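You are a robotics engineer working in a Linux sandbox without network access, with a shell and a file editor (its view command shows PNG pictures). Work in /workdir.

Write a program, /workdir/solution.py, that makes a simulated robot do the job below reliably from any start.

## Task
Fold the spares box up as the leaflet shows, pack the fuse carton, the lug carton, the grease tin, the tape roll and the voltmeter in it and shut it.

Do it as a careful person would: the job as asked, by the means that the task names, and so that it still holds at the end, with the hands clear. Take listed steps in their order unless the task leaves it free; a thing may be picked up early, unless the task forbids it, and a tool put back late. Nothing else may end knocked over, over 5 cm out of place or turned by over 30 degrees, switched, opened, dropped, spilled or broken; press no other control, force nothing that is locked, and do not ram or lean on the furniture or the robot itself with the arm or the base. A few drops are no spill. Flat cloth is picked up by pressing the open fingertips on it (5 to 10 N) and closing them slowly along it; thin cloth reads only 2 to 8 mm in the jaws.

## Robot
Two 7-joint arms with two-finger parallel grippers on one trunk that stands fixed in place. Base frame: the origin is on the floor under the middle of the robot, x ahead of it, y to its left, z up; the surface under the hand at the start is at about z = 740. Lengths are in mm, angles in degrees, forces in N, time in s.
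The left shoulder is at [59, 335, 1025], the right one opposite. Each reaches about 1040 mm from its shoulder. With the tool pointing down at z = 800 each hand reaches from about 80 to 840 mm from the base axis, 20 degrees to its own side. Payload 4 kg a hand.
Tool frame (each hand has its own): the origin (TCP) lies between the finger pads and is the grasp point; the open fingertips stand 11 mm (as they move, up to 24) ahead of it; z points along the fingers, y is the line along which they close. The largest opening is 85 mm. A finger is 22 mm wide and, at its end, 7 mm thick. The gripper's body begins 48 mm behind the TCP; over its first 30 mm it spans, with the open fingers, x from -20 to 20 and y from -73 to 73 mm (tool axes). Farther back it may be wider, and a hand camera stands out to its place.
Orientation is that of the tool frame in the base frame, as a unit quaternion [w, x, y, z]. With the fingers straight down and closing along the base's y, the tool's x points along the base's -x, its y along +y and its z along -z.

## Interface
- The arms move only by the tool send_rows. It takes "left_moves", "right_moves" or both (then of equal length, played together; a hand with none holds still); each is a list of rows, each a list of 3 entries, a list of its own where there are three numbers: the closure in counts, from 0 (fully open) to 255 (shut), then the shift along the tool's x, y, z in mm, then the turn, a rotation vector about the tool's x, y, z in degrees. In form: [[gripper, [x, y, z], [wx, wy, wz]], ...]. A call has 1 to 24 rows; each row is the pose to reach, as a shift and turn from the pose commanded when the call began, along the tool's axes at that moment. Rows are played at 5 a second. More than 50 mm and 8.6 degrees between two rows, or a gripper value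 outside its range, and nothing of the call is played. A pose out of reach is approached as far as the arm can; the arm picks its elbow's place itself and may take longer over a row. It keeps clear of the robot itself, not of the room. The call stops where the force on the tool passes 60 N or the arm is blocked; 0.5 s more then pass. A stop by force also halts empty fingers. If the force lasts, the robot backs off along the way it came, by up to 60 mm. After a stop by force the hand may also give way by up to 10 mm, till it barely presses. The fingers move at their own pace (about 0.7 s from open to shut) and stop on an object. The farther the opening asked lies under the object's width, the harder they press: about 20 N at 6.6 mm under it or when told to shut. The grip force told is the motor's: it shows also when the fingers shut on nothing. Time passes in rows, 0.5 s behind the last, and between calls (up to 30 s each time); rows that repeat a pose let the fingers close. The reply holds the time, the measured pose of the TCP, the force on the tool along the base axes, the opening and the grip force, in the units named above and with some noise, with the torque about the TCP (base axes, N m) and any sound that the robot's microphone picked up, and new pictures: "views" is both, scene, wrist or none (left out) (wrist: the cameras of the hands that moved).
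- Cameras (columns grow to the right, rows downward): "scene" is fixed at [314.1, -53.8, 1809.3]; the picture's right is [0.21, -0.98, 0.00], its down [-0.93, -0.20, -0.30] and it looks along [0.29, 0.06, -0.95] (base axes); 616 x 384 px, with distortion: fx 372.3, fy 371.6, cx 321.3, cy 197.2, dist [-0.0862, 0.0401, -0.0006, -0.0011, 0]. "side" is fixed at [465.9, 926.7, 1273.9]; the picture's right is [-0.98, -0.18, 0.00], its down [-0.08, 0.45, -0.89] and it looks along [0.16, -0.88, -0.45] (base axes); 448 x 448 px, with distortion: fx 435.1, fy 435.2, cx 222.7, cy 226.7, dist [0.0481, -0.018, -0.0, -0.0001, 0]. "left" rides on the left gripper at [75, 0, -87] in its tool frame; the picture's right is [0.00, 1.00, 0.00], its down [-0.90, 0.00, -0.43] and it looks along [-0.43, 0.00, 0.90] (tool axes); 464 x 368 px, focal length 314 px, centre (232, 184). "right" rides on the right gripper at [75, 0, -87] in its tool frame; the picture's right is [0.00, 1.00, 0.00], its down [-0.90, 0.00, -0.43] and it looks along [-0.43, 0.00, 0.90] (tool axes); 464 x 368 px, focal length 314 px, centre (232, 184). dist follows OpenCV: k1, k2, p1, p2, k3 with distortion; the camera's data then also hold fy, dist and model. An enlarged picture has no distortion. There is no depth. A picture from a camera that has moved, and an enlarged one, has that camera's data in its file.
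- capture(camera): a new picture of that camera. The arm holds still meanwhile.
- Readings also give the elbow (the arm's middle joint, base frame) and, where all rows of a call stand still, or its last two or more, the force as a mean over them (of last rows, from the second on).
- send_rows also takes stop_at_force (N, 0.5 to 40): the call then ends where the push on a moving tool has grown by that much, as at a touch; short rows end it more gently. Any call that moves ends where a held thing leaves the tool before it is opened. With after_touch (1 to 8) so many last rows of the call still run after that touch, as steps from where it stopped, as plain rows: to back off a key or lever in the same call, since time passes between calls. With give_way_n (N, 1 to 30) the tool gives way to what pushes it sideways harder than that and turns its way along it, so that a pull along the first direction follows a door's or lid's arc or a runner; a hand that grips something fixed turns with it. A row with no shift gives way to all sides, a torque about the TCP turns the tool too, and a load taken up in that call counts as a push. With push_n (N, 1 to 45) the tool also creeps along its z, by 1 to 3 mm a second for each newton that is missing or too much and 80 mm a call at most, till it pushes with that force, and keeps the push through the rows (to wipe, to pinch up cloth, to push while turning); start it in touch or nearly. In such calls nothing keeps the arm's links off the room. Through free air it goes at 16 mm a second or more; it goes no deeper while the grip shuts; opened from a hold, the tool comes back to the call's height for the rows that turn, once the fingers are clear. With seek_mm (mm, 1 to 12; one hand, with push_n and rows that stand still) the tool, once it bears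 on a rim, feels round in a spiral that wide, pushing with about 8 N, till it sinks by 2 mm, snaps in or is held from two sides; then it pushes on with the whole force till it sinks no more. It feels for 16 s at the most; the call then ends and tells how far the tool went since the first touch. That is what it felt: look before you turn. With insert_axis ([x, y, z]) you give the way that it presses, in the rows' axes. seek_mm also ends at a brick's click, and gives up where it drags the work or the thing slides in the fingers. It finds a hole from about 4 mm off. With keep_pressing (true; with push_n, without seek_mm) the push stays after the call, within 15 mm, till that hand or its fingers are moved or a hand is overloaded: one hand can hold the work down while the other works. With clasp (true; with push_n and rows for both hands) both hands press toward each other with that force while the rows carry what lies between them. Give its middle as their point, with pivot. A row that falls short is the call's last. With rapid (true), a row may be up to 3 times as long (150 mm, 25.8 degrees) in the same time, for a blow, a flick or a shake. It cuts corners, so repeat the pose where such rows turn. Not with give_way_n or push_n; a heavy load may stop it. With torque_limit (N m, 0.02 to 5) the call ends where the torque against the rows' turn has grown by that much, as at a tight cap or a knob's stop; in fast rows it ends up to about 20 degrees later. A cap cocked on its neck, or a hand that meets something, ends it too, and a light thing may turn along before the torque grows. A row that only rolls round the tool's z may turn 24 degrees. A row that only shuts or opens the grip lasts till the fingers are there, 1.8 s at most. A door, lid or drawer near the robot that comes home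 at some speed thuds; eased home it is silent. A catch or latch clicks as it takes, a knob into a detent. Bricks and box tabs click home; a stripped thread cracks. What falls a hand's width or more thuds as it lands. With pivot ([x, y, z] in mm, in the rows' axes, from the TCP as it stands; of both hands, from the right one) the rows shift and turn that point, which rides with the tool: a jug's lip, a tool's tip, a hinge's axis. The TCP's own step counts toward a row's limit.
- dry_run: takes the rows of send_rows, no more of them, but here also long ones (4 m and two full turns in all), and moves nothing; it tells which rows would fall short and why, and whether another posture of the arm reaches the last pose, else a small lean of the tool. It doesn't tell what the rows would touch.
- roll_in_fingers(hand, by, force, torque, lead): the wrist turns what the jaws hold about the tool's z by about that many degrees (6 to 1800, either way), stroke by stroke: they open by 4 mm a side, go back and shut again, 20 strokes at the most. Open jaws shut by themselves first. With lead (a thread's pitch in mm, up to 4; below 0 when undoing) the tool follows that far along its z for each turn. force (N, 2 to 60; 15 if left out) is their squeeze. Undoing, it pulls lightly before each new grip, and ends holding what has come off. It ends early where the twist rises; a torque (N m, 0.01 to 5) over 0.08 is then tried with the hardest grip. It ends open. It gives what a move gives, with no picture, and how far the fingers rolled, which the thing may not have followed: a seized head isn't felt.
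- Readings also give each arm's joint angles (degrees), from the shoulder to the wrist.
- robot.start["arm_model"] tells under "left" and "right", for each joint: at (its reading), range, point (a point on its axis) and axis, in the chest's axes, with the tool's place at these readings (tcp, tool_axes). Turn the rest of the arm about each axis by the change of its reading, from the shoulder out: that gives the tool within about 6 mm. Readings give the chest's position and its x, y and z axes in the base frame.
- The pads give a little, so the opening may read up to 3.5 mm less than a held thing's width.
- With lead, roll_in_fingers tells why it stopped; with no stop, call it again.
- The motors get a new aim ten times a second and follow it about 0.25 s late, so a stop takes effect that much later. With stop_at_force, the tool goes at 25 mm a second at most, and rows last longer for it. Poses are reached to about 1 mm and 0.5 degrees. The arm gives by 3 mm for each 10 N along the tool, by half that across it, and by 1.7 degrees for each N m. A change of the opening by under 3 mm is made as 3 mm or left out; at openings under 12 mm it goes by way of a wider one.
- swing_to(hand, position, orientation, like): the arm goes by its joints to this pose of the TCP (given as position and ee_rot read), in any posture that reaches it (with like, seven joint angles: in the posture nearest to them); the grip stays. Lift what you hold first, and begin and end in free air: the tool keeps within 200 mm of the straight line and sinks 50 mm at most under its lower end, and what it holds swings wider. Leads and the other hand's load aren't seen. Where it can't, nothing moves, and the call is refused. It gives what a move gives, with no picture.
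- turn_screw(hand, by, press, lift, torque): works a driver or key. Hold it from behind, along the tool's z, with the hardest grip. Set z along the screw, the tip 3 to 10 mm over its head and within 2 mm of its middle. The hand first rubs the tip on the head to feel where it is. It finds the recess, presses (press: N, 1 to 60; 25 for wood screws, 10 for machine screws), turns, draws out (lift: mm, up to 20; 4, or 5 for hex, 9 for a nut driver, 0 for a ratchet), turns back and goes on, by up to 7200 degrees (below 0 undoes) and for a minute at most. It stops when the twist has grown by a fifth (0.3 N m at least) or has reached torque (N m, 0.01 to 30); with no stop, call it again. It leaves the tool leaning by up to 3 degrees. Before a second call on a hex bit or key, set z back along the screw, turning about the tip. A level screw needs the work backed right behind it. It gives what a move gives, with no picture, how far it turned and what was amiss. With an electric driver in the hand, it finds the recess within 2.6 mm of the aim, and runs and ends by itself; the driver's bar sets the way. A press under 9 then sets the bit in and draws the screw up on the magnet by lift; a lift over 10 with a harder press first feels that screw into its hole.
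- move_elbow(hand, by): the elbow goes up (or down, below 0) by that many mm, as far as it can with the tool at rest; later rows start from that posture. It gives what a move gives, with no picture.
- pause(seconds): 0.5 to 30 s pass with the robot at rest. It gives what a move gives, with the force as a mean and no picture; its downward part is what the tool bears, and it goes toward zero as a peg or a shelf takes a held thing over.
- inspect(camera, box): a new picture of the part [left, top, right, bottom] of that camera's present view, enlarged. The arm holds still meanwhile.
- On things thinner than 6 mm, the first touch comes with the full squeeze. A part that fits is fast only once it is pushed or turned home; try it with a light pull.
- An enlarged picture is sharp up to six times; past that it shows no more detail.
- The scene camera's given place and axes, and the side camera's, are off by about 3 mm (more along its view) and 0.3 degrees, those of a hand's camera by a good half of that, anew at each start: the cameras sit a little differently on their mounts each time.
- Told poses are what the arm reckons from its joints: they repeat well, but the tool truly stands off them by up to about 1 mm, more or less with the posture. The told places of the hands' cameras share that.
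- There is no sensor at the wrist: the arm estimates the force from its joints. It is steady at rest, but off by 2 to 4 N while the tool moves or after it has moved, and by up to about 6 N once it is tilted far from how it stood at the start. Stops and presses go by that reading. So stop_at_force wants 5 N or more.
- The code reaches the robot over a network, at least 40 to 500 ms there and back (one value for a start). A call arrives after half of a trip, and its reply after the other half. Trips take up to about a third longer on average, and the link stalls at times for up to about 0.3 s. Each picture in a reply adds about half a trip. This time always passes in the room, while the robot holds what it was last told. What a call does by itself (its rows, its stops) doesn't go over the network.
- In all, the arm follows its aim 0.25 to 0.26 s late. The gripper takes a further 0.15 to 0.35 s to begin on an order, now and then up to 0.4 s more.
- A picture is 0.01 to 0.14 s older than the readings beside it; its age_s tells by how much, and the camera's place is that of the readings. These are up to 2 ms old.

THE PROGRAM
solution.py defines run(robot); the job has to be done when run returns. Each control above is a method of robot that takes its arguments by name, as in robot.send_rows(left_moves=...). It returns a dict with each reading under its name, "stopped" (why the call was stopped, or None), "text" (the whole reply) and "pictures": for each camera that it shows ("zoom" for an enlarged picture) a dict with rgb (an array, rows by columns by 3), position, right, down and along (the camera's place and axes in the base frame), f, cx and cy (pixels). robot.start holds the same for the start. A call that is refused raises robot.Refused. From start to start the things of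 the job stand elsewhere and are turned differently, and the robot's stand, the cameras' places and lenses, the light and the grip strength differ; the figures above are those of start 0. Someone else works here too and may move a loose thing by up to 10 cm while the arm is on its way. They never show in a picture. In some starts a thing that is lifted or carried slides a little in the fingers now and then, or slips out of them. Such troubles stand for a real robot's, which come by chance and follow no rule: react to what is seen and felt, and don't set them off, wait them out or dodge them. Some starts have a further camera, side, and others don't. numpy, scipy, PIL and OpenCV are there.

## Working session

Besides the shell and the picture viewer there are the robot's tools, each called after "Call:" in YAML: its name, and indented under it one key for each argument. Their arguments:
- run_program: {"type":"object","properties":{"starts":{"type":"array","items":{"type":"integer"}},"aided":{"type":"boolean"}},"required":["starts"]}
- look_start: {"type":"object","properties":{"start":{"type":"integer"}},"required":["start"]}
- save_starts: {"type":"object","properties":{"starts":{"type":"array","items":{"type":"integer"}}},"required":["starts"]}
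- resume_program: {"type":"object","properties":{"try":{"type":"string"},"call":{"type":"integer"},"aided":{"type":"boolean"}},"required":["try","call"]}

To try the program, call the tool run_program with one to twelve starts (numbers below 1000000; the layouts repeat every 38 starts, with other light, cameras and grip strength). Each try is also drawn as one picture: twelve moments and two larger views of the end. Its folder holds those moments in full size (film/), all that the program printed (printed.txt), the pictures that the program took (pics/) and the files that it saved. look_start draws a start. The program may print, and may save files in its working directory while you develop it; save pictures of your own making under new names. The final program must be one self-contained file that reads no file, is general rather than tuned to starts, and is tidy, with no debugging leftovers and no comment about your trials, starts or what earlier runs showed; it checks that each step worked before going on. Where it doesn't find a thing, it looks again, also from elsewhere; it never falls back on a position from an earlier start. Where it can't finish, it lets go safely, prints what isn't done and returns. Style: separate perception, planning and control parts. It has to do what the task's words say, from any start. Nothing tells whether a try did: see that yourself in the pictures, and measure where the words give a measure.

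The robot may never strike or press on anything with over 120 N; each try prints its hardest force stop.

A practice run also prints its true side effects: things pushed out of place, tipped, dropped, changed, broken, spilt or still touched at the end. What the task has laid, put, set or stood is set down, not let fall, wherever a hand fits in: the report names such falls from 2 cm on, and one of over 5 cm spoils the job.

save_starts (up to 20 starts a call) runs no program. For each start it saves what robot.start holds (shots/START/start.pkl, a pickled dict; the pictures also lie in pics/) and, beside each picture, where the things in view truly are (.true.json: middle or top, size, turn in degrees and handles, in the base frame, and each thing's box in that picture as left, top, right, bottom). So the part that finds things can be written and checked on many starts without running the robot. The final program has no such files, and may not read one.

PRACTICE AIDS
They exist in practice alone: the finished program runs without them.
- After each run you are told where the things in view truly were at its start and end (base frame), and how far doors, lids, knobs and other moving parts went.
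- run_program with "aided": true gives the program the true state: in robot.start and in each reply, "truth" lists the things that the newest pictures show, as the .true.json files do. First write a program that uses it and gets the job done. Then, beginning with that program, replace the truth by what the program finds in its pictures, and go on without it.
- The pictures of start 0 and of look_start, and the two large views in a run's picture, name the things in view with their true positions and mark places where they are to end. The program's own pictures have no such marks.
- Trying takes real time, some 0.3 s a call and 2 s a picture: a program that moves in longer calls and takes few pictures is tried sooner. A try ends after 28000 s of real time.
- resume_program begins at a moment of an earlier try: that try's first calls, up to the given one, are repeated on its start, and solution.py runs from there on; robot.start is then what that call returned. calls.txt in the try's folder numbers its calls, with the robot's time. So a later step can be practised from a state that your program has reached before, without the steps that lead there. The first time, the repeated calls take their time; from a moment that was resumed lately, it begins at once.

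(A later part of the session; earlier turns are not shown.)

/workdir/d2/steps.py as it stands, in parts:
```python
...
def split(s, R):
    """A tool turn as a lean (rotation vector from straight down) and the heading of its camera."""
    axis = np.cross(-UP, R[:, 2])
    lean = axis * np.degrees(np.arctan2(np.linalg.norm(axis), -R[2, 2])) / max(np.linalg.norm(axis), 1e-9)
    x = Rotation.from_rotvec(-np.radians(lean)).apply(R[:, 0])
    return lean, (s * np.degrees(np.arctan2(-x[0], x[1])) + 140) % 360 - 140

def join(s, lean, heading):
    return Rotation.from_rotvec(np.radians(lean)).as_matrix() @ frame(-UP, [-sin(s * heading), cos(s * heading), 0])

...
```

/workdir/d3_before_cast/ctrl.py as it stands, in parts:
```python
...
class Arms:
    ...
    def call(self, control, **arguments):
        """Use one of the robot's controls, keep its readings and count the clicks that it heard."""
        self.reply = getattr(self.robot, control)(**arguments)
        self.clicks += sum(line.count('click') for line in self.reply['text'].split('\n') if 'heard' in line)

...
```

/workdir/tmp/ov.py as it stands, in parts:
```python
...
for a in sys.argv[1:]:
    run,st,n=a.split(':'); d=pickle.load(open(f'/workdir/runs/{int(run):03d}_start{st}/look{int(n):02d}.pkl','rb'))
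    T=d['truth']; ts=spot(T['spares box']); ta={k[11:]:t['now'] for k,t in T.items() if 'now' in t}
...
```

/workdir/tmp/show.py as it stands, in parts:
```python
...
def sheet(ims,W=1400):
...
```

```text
truly, at the start (base frame, mm): spares box middle [494.0, 27.0, 741.0], turned -95.0 degrees; fuse carton middle [380.0, 296.0, 749.0], turned 79.0 degrees; spares box inside top [495.0, 26.0, 743.0], turned -95.0 degrees; lug carton middle [442.0, 378.0, 750.0], turned -21.0 degrees; grease tin middle [564.0, 279.0, 749.0], turned 160.0 degrees; tape roll middle [556.0, -262.0, 749.0], turned -109.0 degrees; voltmeter middle [359.0, -177.0, 750.0], turned -166.0 degrees; spares box left side middle [505.0, 150.0, 741.0], turned to 0.0 degrees (shut 90.0, open 0.0); spares box left back ear middle [601.0, 141.0, 741.0], turned to 0.0 degrees (shut 90.0, open 0.0); spares box left front ear middle [406.0, 159.0, 741.0], turned to -0.0 degrees (shut 90.0, open 0.0); spares box right side middle [482.0, -97.0, 741.0], turned to 0.0 degrees (shut 90.0, open 0.0); spares box right front ear middle [383.0, -87.0, 741.0], turned to -0.0 degrees (shut 90.0, open 0.0); spares box left lid wing middle [695.0, 122.0, 741.0], turned to 0.0 degrees (shut 90.0, open 0.0); spares box right back ear middle [578.0, -106.0, 741.0], turned to 0.0 degrees (shut 90.0, open 0.0); leaflet middle [863.0, 430.0, 873.0], turned -92.0 degrees; spares box front wall middle [397.0, 36.0, 741.0], turned to -0.0 degrees (shut 90.0, open 0.0)
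truly, at the end (base frame, mm): spares box middle [499.0, -55.0, 741.0], turned -88.0 degrees; fuse carton middle [468.0, -101.0, 752.0], turned 92.0 degrees; spares box inside top [500.0, -55.0, 743.0], turned -88.0 degrees; lug carton middle [467.0, -13.0, 753.0], turned -88.0 degrees; grease tin middle [525.0, 7.0, 752.0], turned -163.0 degrees; tape roll middle [528.0, -49.0, 752.0], turned -60.0 degrees; voltmeter middle [527.0, -115.0, 753.0], turned -178.0 degrees; spares box left back ear middle [567.0, 23.0, 764.0], turned to 89.5 degrees (shut 90.0, open 0.0); spares box right back ear middle [572.0, -129.0, 764.0], turned to 89.5 degrees (shut 90.0, open 0.0); spares box left lid wing middle [499.0, 42.0, 766.0], turned to 90.6 degrees (shut 90.0, open 0.0); spares box right lid wing middle [505.0, -152.0, 766.0], turned to 88.6 degrees (shut 90.0, open 0.0); spares box left side middle [495.0, 47.0, 764.0], turned to 89.8 degrees (shut 90.0, open 0.0); spares box right side middle [502.0, -157.0, 764.0], turned to 89.5 degrees (shut 90.0, open 0.0); spares box lid middle [504.0, -55.0, 783.0], turned to 93.4 degrees (shut 90.0, open 0.0); spares box back wall middle [573.0, -53.0, 764.0], turned to 89.3 degrees (shut 90.0, open 0.0); spares box left front ear middle [425.0, 16.0, 764.0], turned to 89.6 degrees (shut 90.0, open 0.0)
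truly, parts that move: spares box left side turns from 90 (shut) to 0 (open) degrees: 0 at the start, -0.1 to 147 on the way, 89.8 at the end; spares box left back ear turns from 90 (shut) to 0 (open) degrees: 0 at the start, -28.7 to 152.6 on the way, 89.5 at the end; spares box left front ear turns from 90 (shut) to 0 (open) degrees: -0 at the start, -28.7 to 153.8 on the way, 89.6 at the end; spares box right side turns from 90 (shut) to 0 (open) degrees: 0 at the start, 0 to 146.8 on the way, 89.5 at the end; spares box right front ear turns from 90 (shut) to 0 (open) degrees: -0 at the start, -28.1 to 152.3 on the way, 89.6 at the end; spares box left lid wing turns from 90 (shut) to 0 (open) degrees: 0 at the start, 0 to 158.4 on the way, 90.6 at the end; spares box right back ear turns from 90 (shut) to 0 (open) degrees: 0 at the start, -28 to 151.3 on the way, 89.5 at the end; spares box front wall turns from 90 (shut) to 0 (open) degrees: -0 at the start, -0 to 90.8 on the way, 89.4 at the end
The box is folded, packed and shut.

start 144: the program ran to its end; ended at 439 s after 216 calls; force stops 0; side effects: none; picture: runs/063_start144/film.png
truly, at the start (base frame, mm): spares box middle [589.0, -81.0, 741.0], turned -90.0 degrees; fuse carton middle [416.0, 242.0, 749.0], turned 52.0 degrees; spares box inside top [590.0, -81.0, 743.0], turned -90.0 degrees; lug carton middle [648.0, 173.0, 750.0], turned -38.0 degrees; grease tin middle [587.0, 310.0, 749.0], turned -157.0 degrees; tape roll middle [623.0, -342.0, 749.0], turned -29.0 degrees; voltmeter middle [756.0, -286.0, 750.0], turned -81.0 degrees; spares box right front ear middle [490.0, -205.0, 741.0], turned to -0.0 degrees (shut 90.0, open 0.0); spares box inner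 wall middle [440.0, -82.0, 741.0], turned to 0.0 degrees (shut 90.0, open 0.0); spares box wall top middle [466.0, -81.0, 741.0], turned to -0.0 degrees (shut 90.0, open 0.0); spares box left front ear middle [488.0, 43.0, 741.0], turned to -0.0 degrees (shut 90.0, open 0.0); spares box front wall middle [492.0, -81.0, 741.0], turned to -0.0 degrees (shut 90.0, open 0.0); spares box right side middle [589.0, -205.0, 741.0], turned to 0.0 degrees (shut 90.0, open 0.0); spares box left side middle [588.0, 44.0, 741.0], turned to 0.0 degrees (shut 90.0, open 0.0); spares box right back ear middle [686.0, -204.0, 741.0], turned to 0.0 degrees (shut 90.0, open 0.0); spares box left back ear middle [684.0, 44.0, 741.0], turned to 0.0 degrees (shut 90.0, open 0.0)
truly, at the end (base frame, mm): spares box middle [493.0, -69.0, 741.0], turned -88.0 degrees; fuse carton middle [462.0, -116.0, 752.0], turned 92.0 degrees; spares box inside top [495.0, -69.0, 743.0], turned -88.0 degrees; lug carton middle [463.0, -27.0, 753.0], turned -88.0 degrees; grease tin middle [523.0, -6.0, 752.0], turned -120.0 degrees; tape roll middle [523.0, -64.0, 752.0], turned 18.0 degrees; voltmeter middle [520.0, -129.0, 753.0], turned -178.0 degrees; spares box right back ear middle [566.0, -144.0, 764.0], turned to 89.5 degrees (shut 90.0, open 0.0); spares box left back ear middle [562.0, 9.0, 764.0], turned to 89.5 degrees (shut 90.0, open 0.0); spares box right lid wing middle [499.0, -165.0, 767.0], turned to 96.0 degrees (shut 90.0, open 0.0); spares box left lid wing middle [494.0, 27.0, 767.0], turned to 91.3 degrees (shut 90.0, open 0.0); spares box right side middle [496.0, -171.0, 764.0], turned to 89.4 degrees (shut 90.0, open 0.0); spares box left side middle [491.0, 32.0, 764.0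], turned to 89.6 degrees (shut 90.0, open 0.0); spares box lid middle [499.0, -69.0, 784.0], turned to 92.7 degrees (shut 90.0, open 0.0); spares box back wall middle [568.0, -67.0, 764.0], turned to 89.7 degrees (shut 90.0, open 0.0); spares box right front ear middle [425.0, -145.0, 764.0], turned to 89.6 degrees (shut 90.0, open 0.0)
truly, parts that move: spares box right front ear turns from 90 (shut) to 0 (open) degrees: -0 at the start, -33.4 to 152.3 on the way, 89.6 at the end; spares box inner wall turns from 90 (shut) to 0 (open) degrees: 0 at the start, 0 to 109.4 on the way, 91.9 at the end; spares box wall top turns from 90 (shut) to 0 (open) degrees: -0 at the start, -0 to 91.5 on the way, 87.2 at the end; spares box left front ear turns from 90 (shut) to 0 (open) degrees: -0 at the start, -31.3 to 152.2 on the way, 89.6 at the end; spares box front wall turns from 90 (shut) to 0 (open) degrees: -0 at the start, -0 to 90.8 on the way, 89.3 at the end; spares box right side turns from 90 (shut) to 0 (open) degrees: 0 at the start, -0.1 to 148.1 on the way, 89.4 at the end; spares box left side turns from 90 (shut) to 0 (open) degrees: 0 at the start, -0.1 to 147.6 on the way, 89.6 at the end; spares box right back ear turns from 90 (shut) to 0 (open) degrees: 0 at the start, -33.3 to 151.6 on the way, 89.5 at the end
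The box is folded, packed and shut.

start 150: the program ran to its end; ended at 476 s after 267 calls; force stops 0; side effects: none; picture: runs/063_start150/film.png
truly, at the start (base frame, mm): spares box middle [388.0, 59.0, 741.0], turned -70.0 degrees; fuse carton middle [338.0, 369.0, 749.0], turned -144.0 degrees; spares box inside top [389.0, 60.0, 743.0], turned -70.0 degrees; lug carton middle [455.0, 334.0, 750.0], turned -81.0 degrees; grease tin middle [533.0, 362.0, 749.0], turned 73.0 degrees; tape roll middle [511.0, -224.0, 749.0], turned 70.0 degrees; voltmeter middle [585.0, -46.0, 750.0], turned 17.0 degrees; spares box left lid wing middle [527.0, 233.0, 741.0], turned to 0.0 degrees (shut 90.0, open 0.0); leaflet middle [788.0, 420.0, 873.0], turned -89.0 degrees; spares box left back ear middle [434.0, 209.0, 741.0], turned to 0.0 degrees (shut 90.0, open 0.0); spares box right side middle [431.0, -57.0, 741.0], turned to 0.0 degrees (shut 90.0, open 0.0); spares box right back ear middle [521.0, -24.0, 741.0], turned to 0.0 degrees (shut 90.0, open 0.0); spares box right front ear middle [338.0, -92.0, 741.0], turned to -0.0 degrees (shut 90.0, open 0.0); spares box lid flap middle [646.0, 155.0, 741.0], turned to 0.0 degrees (shut 90.0, open 0.0); spares box lid middle [564.0, 125.0, 741.0], turned to -0.0 degrees (shut 90.0, open 0.0); spares box left side middle [344.0, 175.0, 741.0], turned to 0.0 degrees (shut 90.0, open 0.0)
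truly, at the end (base frame, mm): spares box middle [493.0, -53.0, 741.0], turned -89.0 degrees; fuse carton middle [461.0, -97.0, 752.0], turned -89.0 degrees; spares box inside top [495.0, -53.0, 743.0], turned -89.0 degrees; lug carton middle [462.0, -10.0, 753.0], turned -89.0 degrees; grease tin middle [521.0, 8.0, 752.0], turned 109.0 degrees; tape roll middle [523.0, -48.0, 752.0], turned 90.0 degrees; voltmeter middle [521.0, -112.0, 753.0], turned 1.0 degrees; spares box left back ear middle [563.0, 24.0, 764.0], turned to 89.5 degrees (shut 90.0, open 0.0); spares box right back ear middle [565.0, -128.0, 764.0], turned to 89.4 degrees (shut 90.0, open 0.0); spares box left lid wing middle [496.0, 44.0, 766.0], turned to 91.0 degrees (shut 90.0, open 0.0); spares box right lid wing middle [498.0, -151.0, 766.0], turned to 87.7 degrees (shut 90.0, open 0.0); spares box left side middle [492.0, 49.0, 764.0], turned to 89.8 degrees (shut 90.0, open 0.0); spares box right side middle [494.0, -155.0, 764.0], turned to 89.5 degrees (shut 90.0, open 0.0); spares box lid middle [499.0, -53.0, 784.0], turned to 93.9 degrees (shut 90.0, open 0.0); spares box back wall middle [568.0, -52.0, 764.0], turned to 88.5 degrees (shut 90.0, open 0.0); spares box left front ear middle [421.0, 19.0, 764.0], turned to 89.6 degrees (shut 90.0, open 0.0)
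truly, parts that move: spares box left lid wing turns from 90 (shut) to 0 (open) degrees: 0 at the start, 0 to 159.1 on the way, 91 at the end; spares box left back ear turns from 90 (shut) to 0 (open) degrees: 0 at the start, -29.3 to 151.4 on the way, 89.5 at the end; spares box right side turns from 90 (shut) to 0 (open) degrees: 0 at the start, -0.1 to 147.5 on the way, 89.5 at the end; spares box right back ear turns from 90 (shut) to 0 (open) degrees: 0 at the start, -31.1 to 151.4 on the way, 89.4 at the end; spares box right front ear turns from 90 (shut) to 0 (open) degrees: -0 at the start, -31.2 to 152.4 on the way, 89.6 at the end; spares box lid flap turns from 90 (shut) to 0 (open) degrees: 0 at the start, 0 to 110.1 on the way, 85.9 at the end; spares box lid turns from 90 (shut) to 0 (open) degrees: -0 at the start, -0.6 to 93.9 on the way, 93.9 at the end; spares box left side turns from 90 (shut) to 0 (open) degrees: 0 at the start, -0.1 to 147.1 on the way, 89.8 at the end
The box is folded, packed and shut.
```

```bash
cd /workdir; ls runs/063_start137 runs/063_start137/film; head -30 runs/063_start137/calls.txt | cut -c1-200; for d in runs/063_*; do echo $d $(grep -ci "left the tool" $d/calls.txt) $(grep -ci "thud" $d/calls.txt) $(grep -ci "stop" $d/calls.txt) $(grep -c "" $d/calls.txt); done
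```

```text
runs/063_start137:
calls.txt
film
film.png
pics
printed.txt
solution.py

runs/063_start137/film:
00_0s.png
01_19s.png
02_51s.png
03_73s.png
04_89s.png
05_136s.png
06_171s.png
07_242s.png
08_306s.png
09_383s.png
10_535s.png
11_574s.png
1 4.5 s send_rows
2 7.0 s swing_to
3 8.2 s send_rows
4 8.2 s capture
5 8.3 s capture
6 8.4 s capture
7 12.6 s send_rows
8 12.6 s capture
9 13.4 s send_rows
10 14.8 s send_rows
11 14.9 s capture
12 15.7 s send_rows
13 17.1 s send_rows
14 19.0 s send_rows
15 20.3 s send_rows
16 21.4 s send_rows
17 21.5 s capture
18 22.3 s send_rows
19 23.9 s send_rows
20 25.1 s send_rows
21 26.4 s send_rows
22 26.4 s capture
23 28.8 s send_rows
24 28.9 s capture
25 29.0 s capture
26 29.1 s capture
27 32.5 s send_rows
28 32.5 s capture
29 33.3 s send_rows
30 34.7 s send_rows
runs/063_start114 0 0 0 237
runs/063_start119 0 0 0 271
runs/063_start125 0 0 0 266
runs/063_start132 0 0 0 236
runs/063_start136 0 0 0 242
runs/063_start137 0 0 0 312
runs/063_start138 0 0 0 269
runs/063_start141 0 0 0 255
runs/063_start142 0 0 0 233
runs/063_start144 0 0 0 216
runs/063_start147 0 0 0 271
runs/063_start150 0 0 0 267
```

View /workdir/runs/063_start137/film.png

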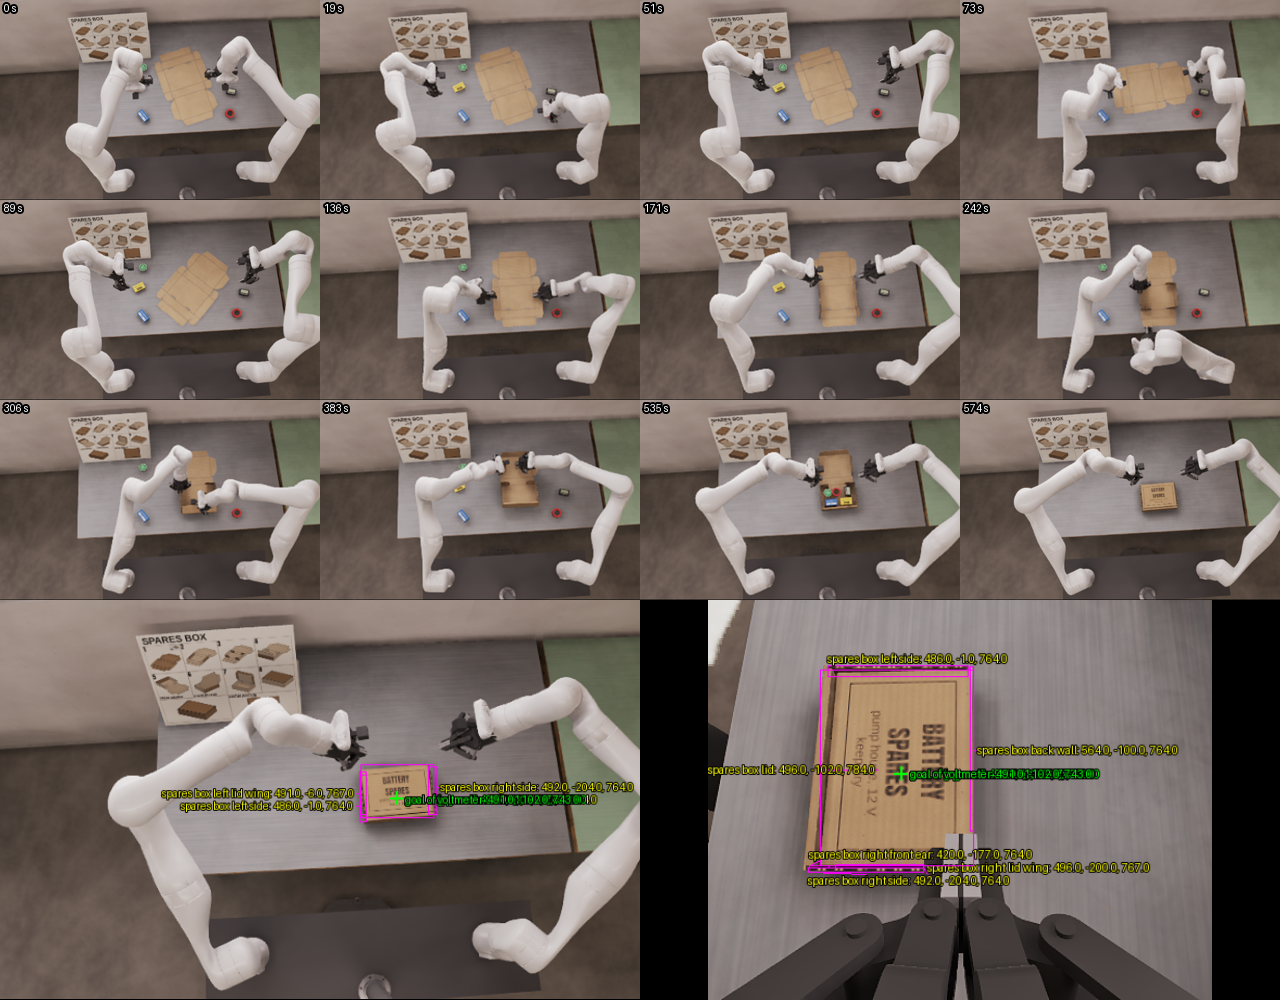

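```bash
cd /workdir; ls runs/063_start137/pics | head -8; ls runs/063_start137/pics | wc -l; cat runs/063_start137/pics/$(ls runs/063_start137/pics | grep json | head -1) | head -c 600; echo; cat > tmp/ends.py <<'E'
import sys, glob, cv2, numpy as np
sys.path.insert(0, '/workdir/tmp'); from show import sheet
ims = []
for d in sorted(glob.glob(f'/workdir/runs/{sys.argv[1]}_start*')):
    f = sorted(glob.glob(d + '/pics/*left.png'))[-1]; im = cv2.resize(cv2.imread(f)[:290], None, fx=0.72, fy=0.72)
    cv2.putText(im, d.split('start')[1], (4, 16), 0, 0.5, (0, 255, 255), 1); ims.append(im)
    seq = ''.join({'send_rows': 's', 'capture': 'c', 'swing_to': 'w', 'pause': 'p'}.get(l.split()[3], '?') for l in open(d + '/calls.txt'))
    seq = seq.replace('scsscssssscssssc', '[K]').replace('scsscsssscssssc', '[K]')
    print(d[-3:], seq)
cv2.imwrite('/workdir/tmp/a.png', sheet(ims))
E
python tmp/ends.py 063
```

```text
000_left.json
000_left.png
000_right.json
000_right.png
000_scene.json
000_scene.png
000_side.json
000_side.png
182
{"position": [422.1, 219.7, 1134.6], "right": [-0.001, 1.0, 0.0012], "down": [0.902, 0.0003, 0.4317], "along": [0.4317, 0.0015, -0.902], "f": 314.2, "cx": 232.0, "cy": 184.0, "age_s": 0.053}
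114 ssccc[K]swcccssscccsccsccsssssccssssccsspssspssccsspssspssccsspssspssccwwssssspsssssssssccwwsssssspssssccssspssccssspsscc[K][K][K][K][K]sccccwwssssccssssspsscc
119 swsccc[K]swccc[K]scccssscccsccsccsssssccssssccsspssspssccsspssspssccsspssspssccwwssssspsssssssccwssssspssssssssccwsssssspssssccssspssccssspsscc[K][K][K][K][K]sccccwssssccssssspsscc
125 ssccc[K]swcccscsscssccc[K]scccssscccsccsccsssssccssssccsspssspssccsspssspssccsspssspssccwwssssspssssssssccwwsssssspssssccssspssccssspsscc[K][K][K][K][K]sccccwwssssccssssspsscc
132 swsccc[K]swcccssscccsccsccsssssccssssccsspssspssccsspssspssccsspssspssccwwssssspssssssssccwsssssspssssccssspssccssspsscc[K][K][K][K][K]sccccwwssssccssssspsscc
136 swwscccscccssscccsccsccsssssccssssccsspssspssccsspssspssccsspssspssccwwssssspssssssssccwwssssssssssccwwsssssspssssccssspssccssspsscc[K][K]ssssscc[K][K][K]sccccwwssssccssssspsscc
137 swsccc[K]sccc[K]scccssswcccssscccssswcccssscccsccsccsssssccssssccsspssspssccsspssspssccsspssspssccwwssssspsssssssccwwssssssssssccwwssssssssssccwwsssssspssssccssspssccssspsscc[K]scsscsscc[K][K][K][K]sccccwwssssccssssspsscc
138 swwsccc[K]sccc[K]swcccssscccssscccssscccsccsccsssssccssssccsspssspssccsspssspssccsspssspssccwwssssspsssssssccwwsssssspssssccssspssccssspsscc[K][K][K][K][K]sccccwwssssccssssspsscc
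141 swsccc[K]sccc[K]scccssscccsccsccsssssccssssccsspssspssccsspssspssccsspssspssccwwssssspssssssssccwsssssspssssccssspssccssspsscc[K][K][K][K][K]sccccwwssssccssssspsscc
142 ssccc[K]scccssscccsccsccsssssccssssccsspssspssccsspssspssccsspssspssccwwssssspsssssssccwsssssspssssccssspssccssspsscc[K][K][K][K][K]sccccwwssssccssssspsscc
144 swscccssscccsccsccsssssccssssccsspssspssccsspssspssccsspssspssccwwssssspsssssssssccwsssssspssssccssspssccssspsscc[K][K][K][K][K]sccccwwssssccssssspsscc
147 swsccc[K]scccssswcccssscccssscccsccsccsssssccssssccsspssspssccsspssspssccsspssspssccwwssssspsssssssccwwssssssssssccwwsssssspssssccssspssccssspsscc[K]scsscsscc[K][K][K][K]sccccwwssssccssssspsscc
150 swwsccc[K]scccscsscsswccc[K]swcccssscccsccsccsssssccssssccsspssspssccsspssspssccsspssspssccwwssssspsssssssccwsssssspssssccssspssccssspsscc[K][K][K][K][K]sccccwwssssccssssspsscc
```

View /workdir/tmp/a.png

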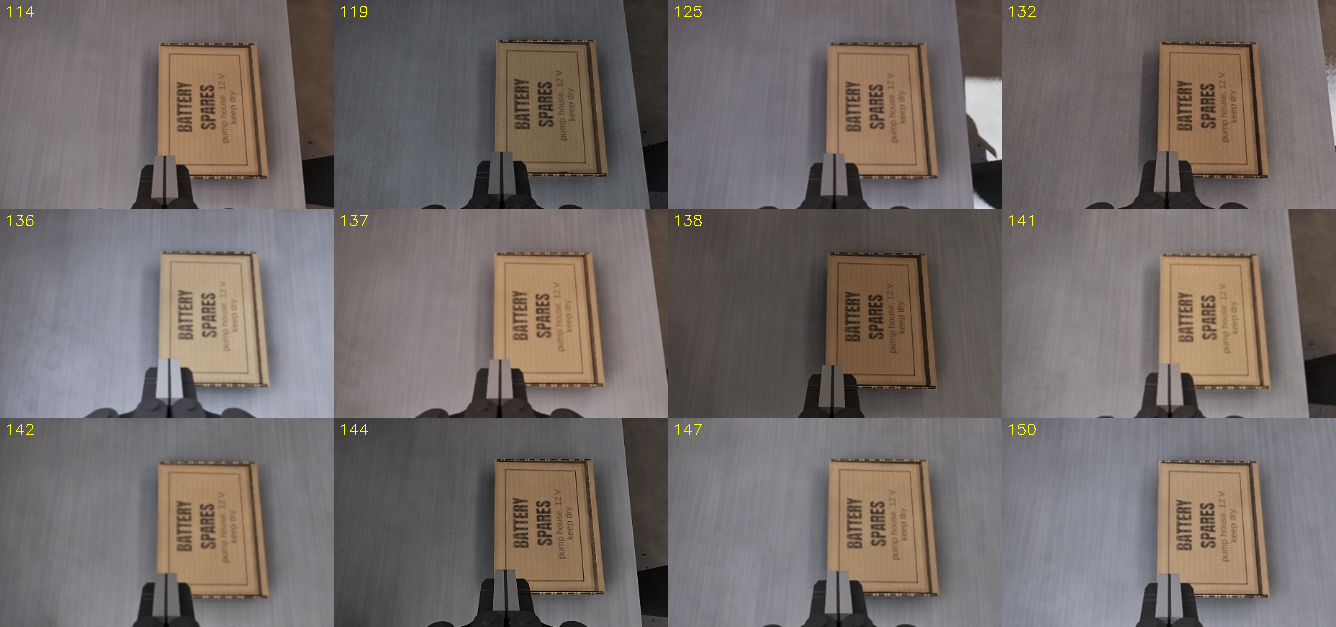

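```bash
cd /workdir; for s in 136 137 147 119; do echo == $s; awk '{printf "%s:%s%s ", $1, substr($4,1,2), $2} END {print ""}' runs/063_start$s/calls.txt | tr ' ' '\n' | awk -F: 'NR>68 && NR<215' | tr '\n' ' ' | cut -c1-1700; echo; done; ls runs/063_start136/pics | grep png | tr '\n' ' '
```

```text
== 136
69:ca173.3 70:sw176.5 71:sw179.0 72:se183.8 73:se185.3 74:se188.4 75:se194.0 76:se195.8 77:pa198.5 78:se200.9 79:se205.3 80:se208.6 81:se212.1 82:se214.9 83:se219.1 84:se220.5 85:se225.3 86:ca225.5 87:ca225.9 88:sw229.3 89:sw230.5 90:se235.2 91:se236.8 92:se237.9 93:se241.7 94:se245.0 95:se248.4 96:se251.8 97:se256.2 98:se257.6 99:se262.4 100:ca262.6 101:ca263.0 102:sw265.4 103:sw266.4 104:se270.9 105:se272.3 106:se274.2 107:se278.0 108:se279.8 109:se283.3 110:pa286.1 111:se287.8 112:se289.6 113:se291.1 114:se295.7 115:ca296.0 116:ca296.5 117:se299.8 118:se302.0 119:se305.0 120:pa309.3 121:se312.4 122:se314.6 123:ca314.8 124:ca315.2 125:se318.4 126:se320.4 127:se323.4 128:pa327.6 129:se330.9 130:se333.1 131:ca333.4 132:ca333.8 133:se339.8 134:ca340.1 135:se341.4 136:se343.0 137:ca343.2 138:se344.4 139:se345.9 140:se348.1 141:se349.8 142:se353.4 143:ca353.7 144:se354.8 145:se357.7 146:se359.1 147:se360.6 148:ca360.9 149:se365.1 150:ca365.4 151:se366.5 152:se368.1 153:ca368.4 154:se369.5 155:se370.9 156:se372.9 157:se375.2 158:se379.8 159:ca380.0 160:se381.3 161:se384.9 162:se386.1 163:se388.2 164:ca388.5 165:se392.2 166:se395.1 167:se396.1 168:se397.1 169:se400.5 170:ca400.8 171:ca401.2 172:se404.6 173:ca404.9 174:se406.0 175:se407.6 176:ca407.9 177:se409.0 178:se410.7 179:se412.7 180:se414.1 181:se417.0 182:ca417.2 183:se418.4 184:se421.3 185:se422.6 186:se424.0 187:ca424.3 188:se427.2 189:ca427.4 190:se428.5 191:se430.1 192:ca430.4 193:se431.5 194:se433.2 195:se435.2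 196:se436.8 197:se440.1 198:ca440.4 199:se441.6 200:se444.4 201:se446.3 202:se447.9 203:ca448.1 204:se450.9 205:ca451.1 206:se452.2 207:se453.9 208:ca454.1 209:se455.2 210:se457.0 211:se458.6 212:se460.0 213

== 137
69:se101.1 70:ca101.2 71:ca101.2 72:ca101.3 73:se104.9 74:ca104.9 75:ca105.0 76:se106.2 77:ca106.3 78:ca106.4 79:se109.4 80:se114.8 81:se120.1 82:se121.7 83:se124.5 84:ca124.5 85:ca124.6 86:se128.2 87:se134.3 88:se136.4 89:se140.1 90:ca140.1 91:ca140.2 92:se143.6 93:se147.8 94:pa151.9 95:se153.8 96:se157.9 97:se162.1 98:pa166.2 99:se168.3 100:se171.3 101:ca171.4 102:ca171.5 103:se175.5 104:se178.8 105:pa182.9 106:se184.5 107:se186.9 108:se191.0 109:pa195.1 110:se197.3 111:se201.0 112:ca201.0 113:ca201.1 114:se205.5 115:se208.8 116:pa212.9 117:se214.6 118:se217.1 119:se220.5 120:pa224.5 121:se226.2 122:se229.8 123:ca229.8 124:ca229.9 125:sw232.5 126:sw235.6 127:se239.9 128:se241.9 129:se244.9 130:se250.2 131:se251.8 132:pa254.3 133:se256.3 134:se260.4 135:se265.8 136:se268.9 137:se272.9 138:se274.1 139:se278.6 140:ca278.6 141:ca278.7 142:sw280.1 143:sw281.1 144:se286.2 145:se287.4 146:se288.4 147:se291.9 148:se295.1 149:se298.5 150:se302.0 151:se306.1 152:se307.4 153:se312.6 154:ca312.6 155:ca312.7 156:sw314.5 157:sw315.4 158:se319.7 159:se320.9 160:se321.9 161:se325.5 162:se329.3 163:se332.4 164:se335.3 165:se339.3 166:se340.5 167:se345.0 168:ca345.1 169:ca345.2 170:sw346.4 171:sw347.3 172:se351.6 173:se353.0 174:se355.0 175:se359.3 176:se360.8 177:se364.2 178:pa366.8 179:se368.3 180:se370.1 181:se371.2 182:se375.6 183:ca375.7 184:ca375.8 185:se378.7 186:se380.6 187:se383.4 188:pa387.5 189:se390.6 190:se392.5 191:ca392.6 192:ca392.7 193:se396.1 194:se397.9 195:se400.7 196:pa404.7 197:se407.7 198:se409.8 199:ca409.8 200:ca409.9 201:se414.1 202:ca414.2 203:se415.0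 204:se416.4 205:ca416.4 206:se417.2 207:se418.5 208:se420.4 209:se421.8 210:se425.0 211:ca425.0 212:se425.9 213

== 147
69:se155.8 70:se160.4 71:pa164.8 72:se167.1 73:se170.5 74:ca171.0 75:ca171.6 76:se176.0 77:se179.7 78:pa184.2 79:se186.0 80:se188.9 81:se192.6 82:pa197.1 83:se199.0 84:se202.9 85:ca203.3 86:ca203.9 87:se208.2 88:se211.9 89:pa216.4 90:se218.4 91:se221.4 92:se225.9 93:pa230.3 94:se233.1 95:se236.9 96:ca237.3 97:ca237.9 98:sw241.2 99:sw243.2 100:se248.0 101:se249.6 102:se253.0 103:se258.8 104:se260.7 105:pa263.6 106:se265.9 107:se269.9 108:se275.7 109:se278.9 110:se283.1 111:se284.7 112:se289.6 113:ca290.0 114:ca290.6 115:sw292.9 116:sw294.1 117:se298.9 118:se300.5 119:se301.8 120:se305.7 121:se310.8 122:se312.9 123:se316.0 124:se320.3 125:se321.8 126:se326.6 127:ca327.1 128:ca327.7 129:sw329.9 130:sw331.1 131:se335.7 132:se337.4 133:se339.6 134:se343.6 135:se345.5 136:se349.2 137:pa352.1 138:se354.1 139:se355.9 140:se357.6 141:se362.3 142:ca362.7 143:ca363.2 144:se366.4 145:se368.7 146:se371.8 147:pa376.4 148:se379.6 149:se381.9 150:ca382.3 151:ca382.9 152:se386.0 153:se388.1 154:se391.1 155:pa395.5 156:se399.0 157:se401.5 158:ca401.8 159:ca402.4 160:se406.6 161:ca407.0 162:se408.4 163:se410.2 164:ca410.6 165:se411.9 166:se413.6 167:se415.6 168:se417.4 169:se421.8 170:ca422.2 171:se423.5 172:se426.6 173:se428.1 174:se429.8 175:ca430.2 176:se433.7 177:ca434.1 178:se435.4 179:se437.1 180:ca437.6 181:se439.5 182:se442.2 183:ca442.6 184:ca443.2 185:se446.1 186:ca446.6 187:se448.0 188:se449.8 189:ca450.3 190:se451.6 191:se453.1 192:se454.9 193:se456.6 194:se460.9 195:ca461.3 196:se462.7 197:se465.8 198:se467.1 199:se468.7 200:ca469.1 201:se472.1 202:ca472.6 203:se474.0 204:se475.8 205:ca476.2 206:se477.6 207:se479.4 208:se481.5 209:se483.0 210:se485.9 211:ca486.3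 212:se487.6 213

== 119
69:se119.6 70:se122.7 71:ca123.0 72:ca123.4 73:se127.3 74:se131.7 75:pa136.0 76:se138.9 77:se143.1 78:se147.5 79:pa151.8 80:se153.9 81:se157.1 82:ca157.4 83:ca157.8 84:se162.2 85:se165.8 86:pa170.0 87:se171.8 88:se174.4 89:se178.0 90:pa182.3 91:se184.1 92:se187.7 93:ca188.0 94:ca188.4 95:se192.5 96:se196.1 97:pa200.4 98:se202.2 99:se204.8 100:se209.1 101:pa213.4 102:se215.2 103:se219.0 104:ca219.3 105:ca219.7 106:sw222.2 107:sw225.5 108:se230.6 109:se232.1 110:se235.3 111:se240.9 112:se242.7 113:pa245.5 114:se247.8 115:se251.6 116:se257.2 117:se261.6 118:se265.8 119:se267.3 120:se272.0 121:ca272.3 122:ca272.7 123:sw274.4 124:se279.0 125:se280.5 126:se283.7 127:se289.3 128:se291.1 129:pa293.9 130:se296.2 131:se300.0 132:se303.5 133:se306.9 134:se310.5 135:se314.7 136:se316.2 137:se321.6 138:ca321.9 139:ca322.3 140:sw324.1 141:se328.5 142:se330.1 143:se332.5 144:se336.3 145:se338.1 146:se341.7 147:pa344.5 148:se346.3 149:se348.1 150:se349.4 151:se354.1 152:ca354.4 153:ca354.9 154:se357.9 155:se360.1 156:se363.1 157:pa367.3 158:se370.7 159:se372.8 160:ca373.1 161:ca373.5 162:se376.5 163:se378.5 164:se381.5 165:pa385.8 166:se388.9 167:se391.2 168:ca391.5 169:ca392.0 170:se395.7 171:ca396.0 172:se397.1 173:se398.7 174:ca399.0 175:se400.2 176:se401.7 177:se403.2 178:se404.8 179:se408.0 180:ca408.2 181:se409.4 182:se412.3 183:se413.7 184:se415.1 185:ca415.4 186:se419.3 187:ca419.6 188:se420.7 189:se422.5 190:ca422.8 191:se424.0 192:se425.5 193:se427.1 194:se428.6 195:se432.1 196:ca432.4 197:se433.5 198:se436.4 199:se437.8 200:se439.2 201:ca439.5 202:se442.3 203:ca442.6 204:se443.7 205:se445.4 206:ca445.6 207:se446.8 208:se448.5 209:se450.6 210:se452.0 211:se455.4 212:ca455.7 213

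000_left.png 000_right.png 000_scene.png 000_side.png 007_left.png 008_right.png 009_scene.png 011_left.png 012_right.png 013_scene.png 018_left.png 019_right.png 020_scene.png 022_left.png 023_right.png 026_left.png 027_right.png 035_left.png 037_right.png 044_left.png 045_right.png 059_left.png 060_right.png 074_left.png 075_right.png 088_left.png 089_right.png 110_left.png 111_right.png 127_left.png 128_right.png 144_left.png 145_right.png 153_left.png 154_right.png 162_left.png 163_right.png 165_right.png 168_right.png 175_right.png 180_right.png 182_left.png 185_left.png 192_left.png 198_left.png 204_left.png 205_right.png 207_right.png 210_right.png 217_right.png 222_right.png 224_right.png 227_right.png 234_right.png 239_right.png 241_right.png 244_right.png 251_right.png 256_right.png 258_left.png 259_right.png 260_left.png 261_right.png 269_left.png 270_right.png 280_left.png 281_right.png 
```

```bash
cd /workdir; cat > tmp/pc.py <<'E'
"""pc.py run start call... : the pictures of those capture calls."""
import sys, glob, cv2
sys.path.insert(0, '/workdir/tmp'); from show import sheet
ims = []
for a in sys.argv[1:]:
    run, st, calls = a.split(':'); d = f'/workdir/runs/{int(run):03d}_start{st}'
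    caps = [int(l.split()[0]) for l in open(d + '/calls.txt') if 'capture' in l]
    pics = [f for f in sorted(glob.glob(d + '/pics/*.png')) if '/000_' not in f]
    assert len(caps) == len(pics), (len(caps), len(pics))
    for c in map(int, calls.split(',')):
        f = pics[caps.index(c)]; im = cv2.imread(f); cv2.putText(im, f"{st} #{c} {f.split('_')[-1][:-4]}", (4, 16), 0, 0.5, (0, 255, 255), 1); ims.append(im)
cv2.imwrite('/workdir/tmp/a.png', sheet(ims))
E
python tmp/pc.py 63:136:86,87,100 63:137:140,141,168 63:119:121,122,138
```

```text
(no output)
```

View /workdir/tmp/a.png

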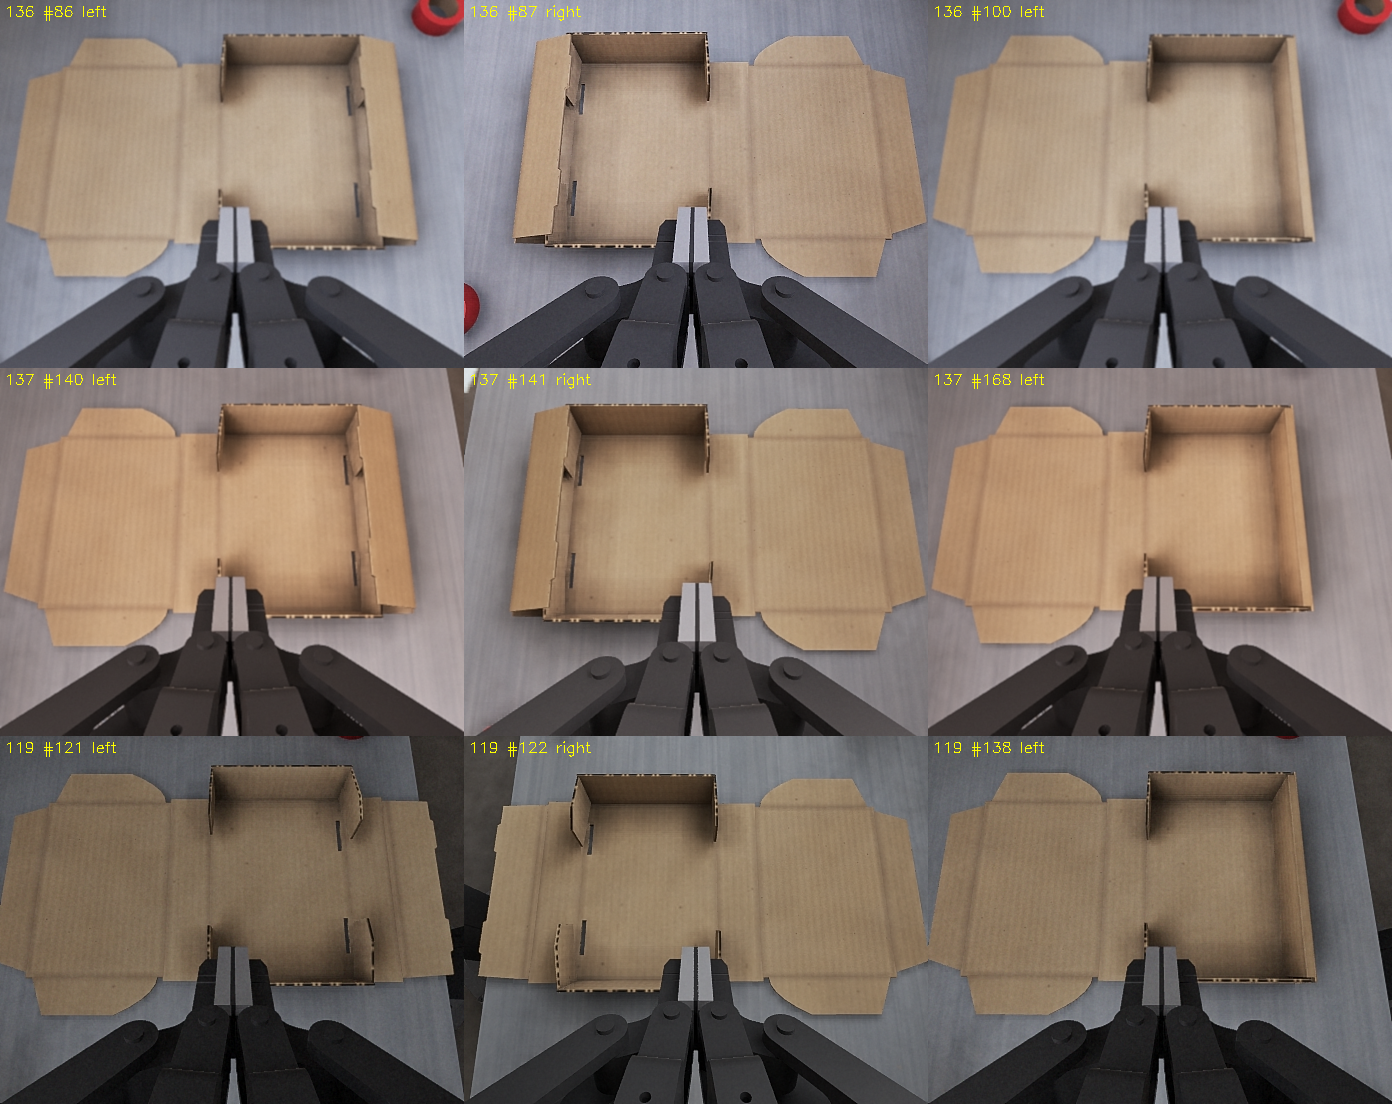

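```bash
cd /workdir; for f in runs/0{34,46,52,54,62}_start*/log.txt; do echo -n "$(basename $(dirname $f)):r$(grep -c '> roll_front_wall' $f)q$(grep -c '> squeeze_front_wall' $f) "; done; echo; cat d3/dbg.py; python tmp/pc.py 63:136:163,164,170 63:137:216,219,222 63:147:177,180,183 2>&1 | tail -1; grep -n capture runs/063_start137/calls.txt | sed -n '60,72p' | tr '\n' ' '
```

```text
034_start38:r1q1 034_start39:r1q1 034_start43:r1q1 034_start44:r1q1 034_start46:r1q1 034_start47:r1q1 034_start48:r1q1 034_start49:r1q1 034_start50:r1q1 034_start51:r0q0 034_start57:r1q1 034_start61:r1q1 046_start52:r1q2 046_start53:r1q1 046_start54:r1q1 046_start55:r1q1 046_start56:r1q1 046_start58:r1q1 046_start59:r1q1 046_start60:r1q1 046_start63:r1q1 046_start64:r1q2 046_start65:r1q1 046_start66:r1q1 052_start101:r1q1 052_start102:r1q1 052_start42:r1q1 052_start67:r1q1 052_start68:r1q1 052_start69:r1q1 052_start70:r1q2 052_start72:r1q1 052_start73:r1q1 052_start74:r1q1 052_start75:r1q1 052_start90:r1q1 054_start76:r1q1 054_start77:r1q1 054_start78:r1q1 054_start79:r1q1 054_start81:r1q1 054_start83:r1q1 054_start84:r1q1 054_start85:r1q1 062_start82:r1q1 062_start86:r1q1 062_start87:r1q1 062_start88:r1q1 062_start89:r1q1 062_start91:r1q1 062_start92:r1q1 062_start93:r1q1 062_start94:r0q0 062_start95:r1q1 062_start96:r1q1 062_start97:r1q1 

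import pickle, time
np.set_printoptions(precision=1, suppress=True, linewidth=200)
D = dict(n=0, truth={}, looks=0, log=open('log.txt', 'w'), t0=time.time(), aims={})
def note(*a):
    line = ' '.join(re.sub(r'np\.float64\(([^)]*)\)', r'\1', re.sub(r'(\d\.\d)\d+', r'\1', str(x))) for x in a)
    print(line, file=D['log'], flush=True)
def ang(T):
    return ' '.join(f"{''.join(w[0] for w in t['name'][11:].split())}={t['now']:.0f}" for t in T if 'now' in t and abs(t['now']) > 1.4) + ''.join(f" B{t['centre'][0]:.0f},{t['centre'][1]:.0f},{t['centre'][2]:.0f}/{t['yaw']:.0f}/{t['tilt']}" for t in T if t['name'] == 'spares box')
def remember(r):
    for t in r.get('truth') or []: D['truth'][t['name']] = t
_call, _picture, _send = Arms.call, Arms.picture, Arms.send
def _logged(arms, control, **kw):
    _call(arms, control, **kw); r = arms.reply; D['n'] += 1; remember(r)
    t = D['truth'].get('spares box'); B = on_table(*t['centre'][:2], t['yaw']) if t else D.get('frame', Pose([0, 0, 740], np.eye(3)))
    out = f"#{D['n']} {r['time_s']:.0f}s {control[:5]}"
    for s in NAME:
        m = B.inverse() * arms.measured(s); F = B.R.T @ arms.force(s)
        out += f" {NAME[s][0].upper()}({','.join(f'{v:.0f}' for v in m.at([0,0,23.6]))}) F({','.join(f'{v:.0f}' for v in F)})" + (f" op{arms.opening(s):.0f}" if 1 < arms.opening(s) < 84 else '') + ' j' + ','.join(f'{v:.0f}' for v in arms.joints(s)[[2, 4, 5, 6]]) + ' E' + ','.join(f'{v:.0f}' for v in r[NAME[s] + '_elbow'])
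    extra = [l[:170] for l in r['text'].split('\n') if l and not l.startswith(('left_', 'right_', 'time_s', 'chest', 'left joints', 'right joints', 'stopped in', 'stops so', 'all rows', 'played', 'done', 'truth'))]
    line = ' '.join([out, ang(r.get('truth') or []), (r['stopped'] or '')[:140], *extra])
    print(line, file=D['log'], flush=True)
    if r['stopped'] or 'out of reach' in r['text'] or 'leant' in r['text']: print(line)
def _shot(arms, camera):
    r = arms.robot.capture(camera=camera); D['n'] += 1; remember(r); D['last'] = r
    return r['pictures'][camera]
Arms.call, Arms.picture = _logged, _shot
ValueError: 163 is not in list
218:218 434.8 s capture 221:221 437.2 s capture 224:224 441.4 s capture 225:225 441.6 s capture 227:227 444.4 s capture 230:230 447.4 s capture 236:236 454.9 s capture 241:241 461.9 s capture 243:243 465.4 s capture 246:246 468.4 s capture 252:252 479.0 s capture 257:257 486.2 s capture 259:259 490.2 s capture 
```

```bash
cd /workdir; python tmp/pc.py 63:136:164,170,171 63:137:218,221,227 63:147:177,180,186 2>&1 | tail -1
```

```text
(no output)
```

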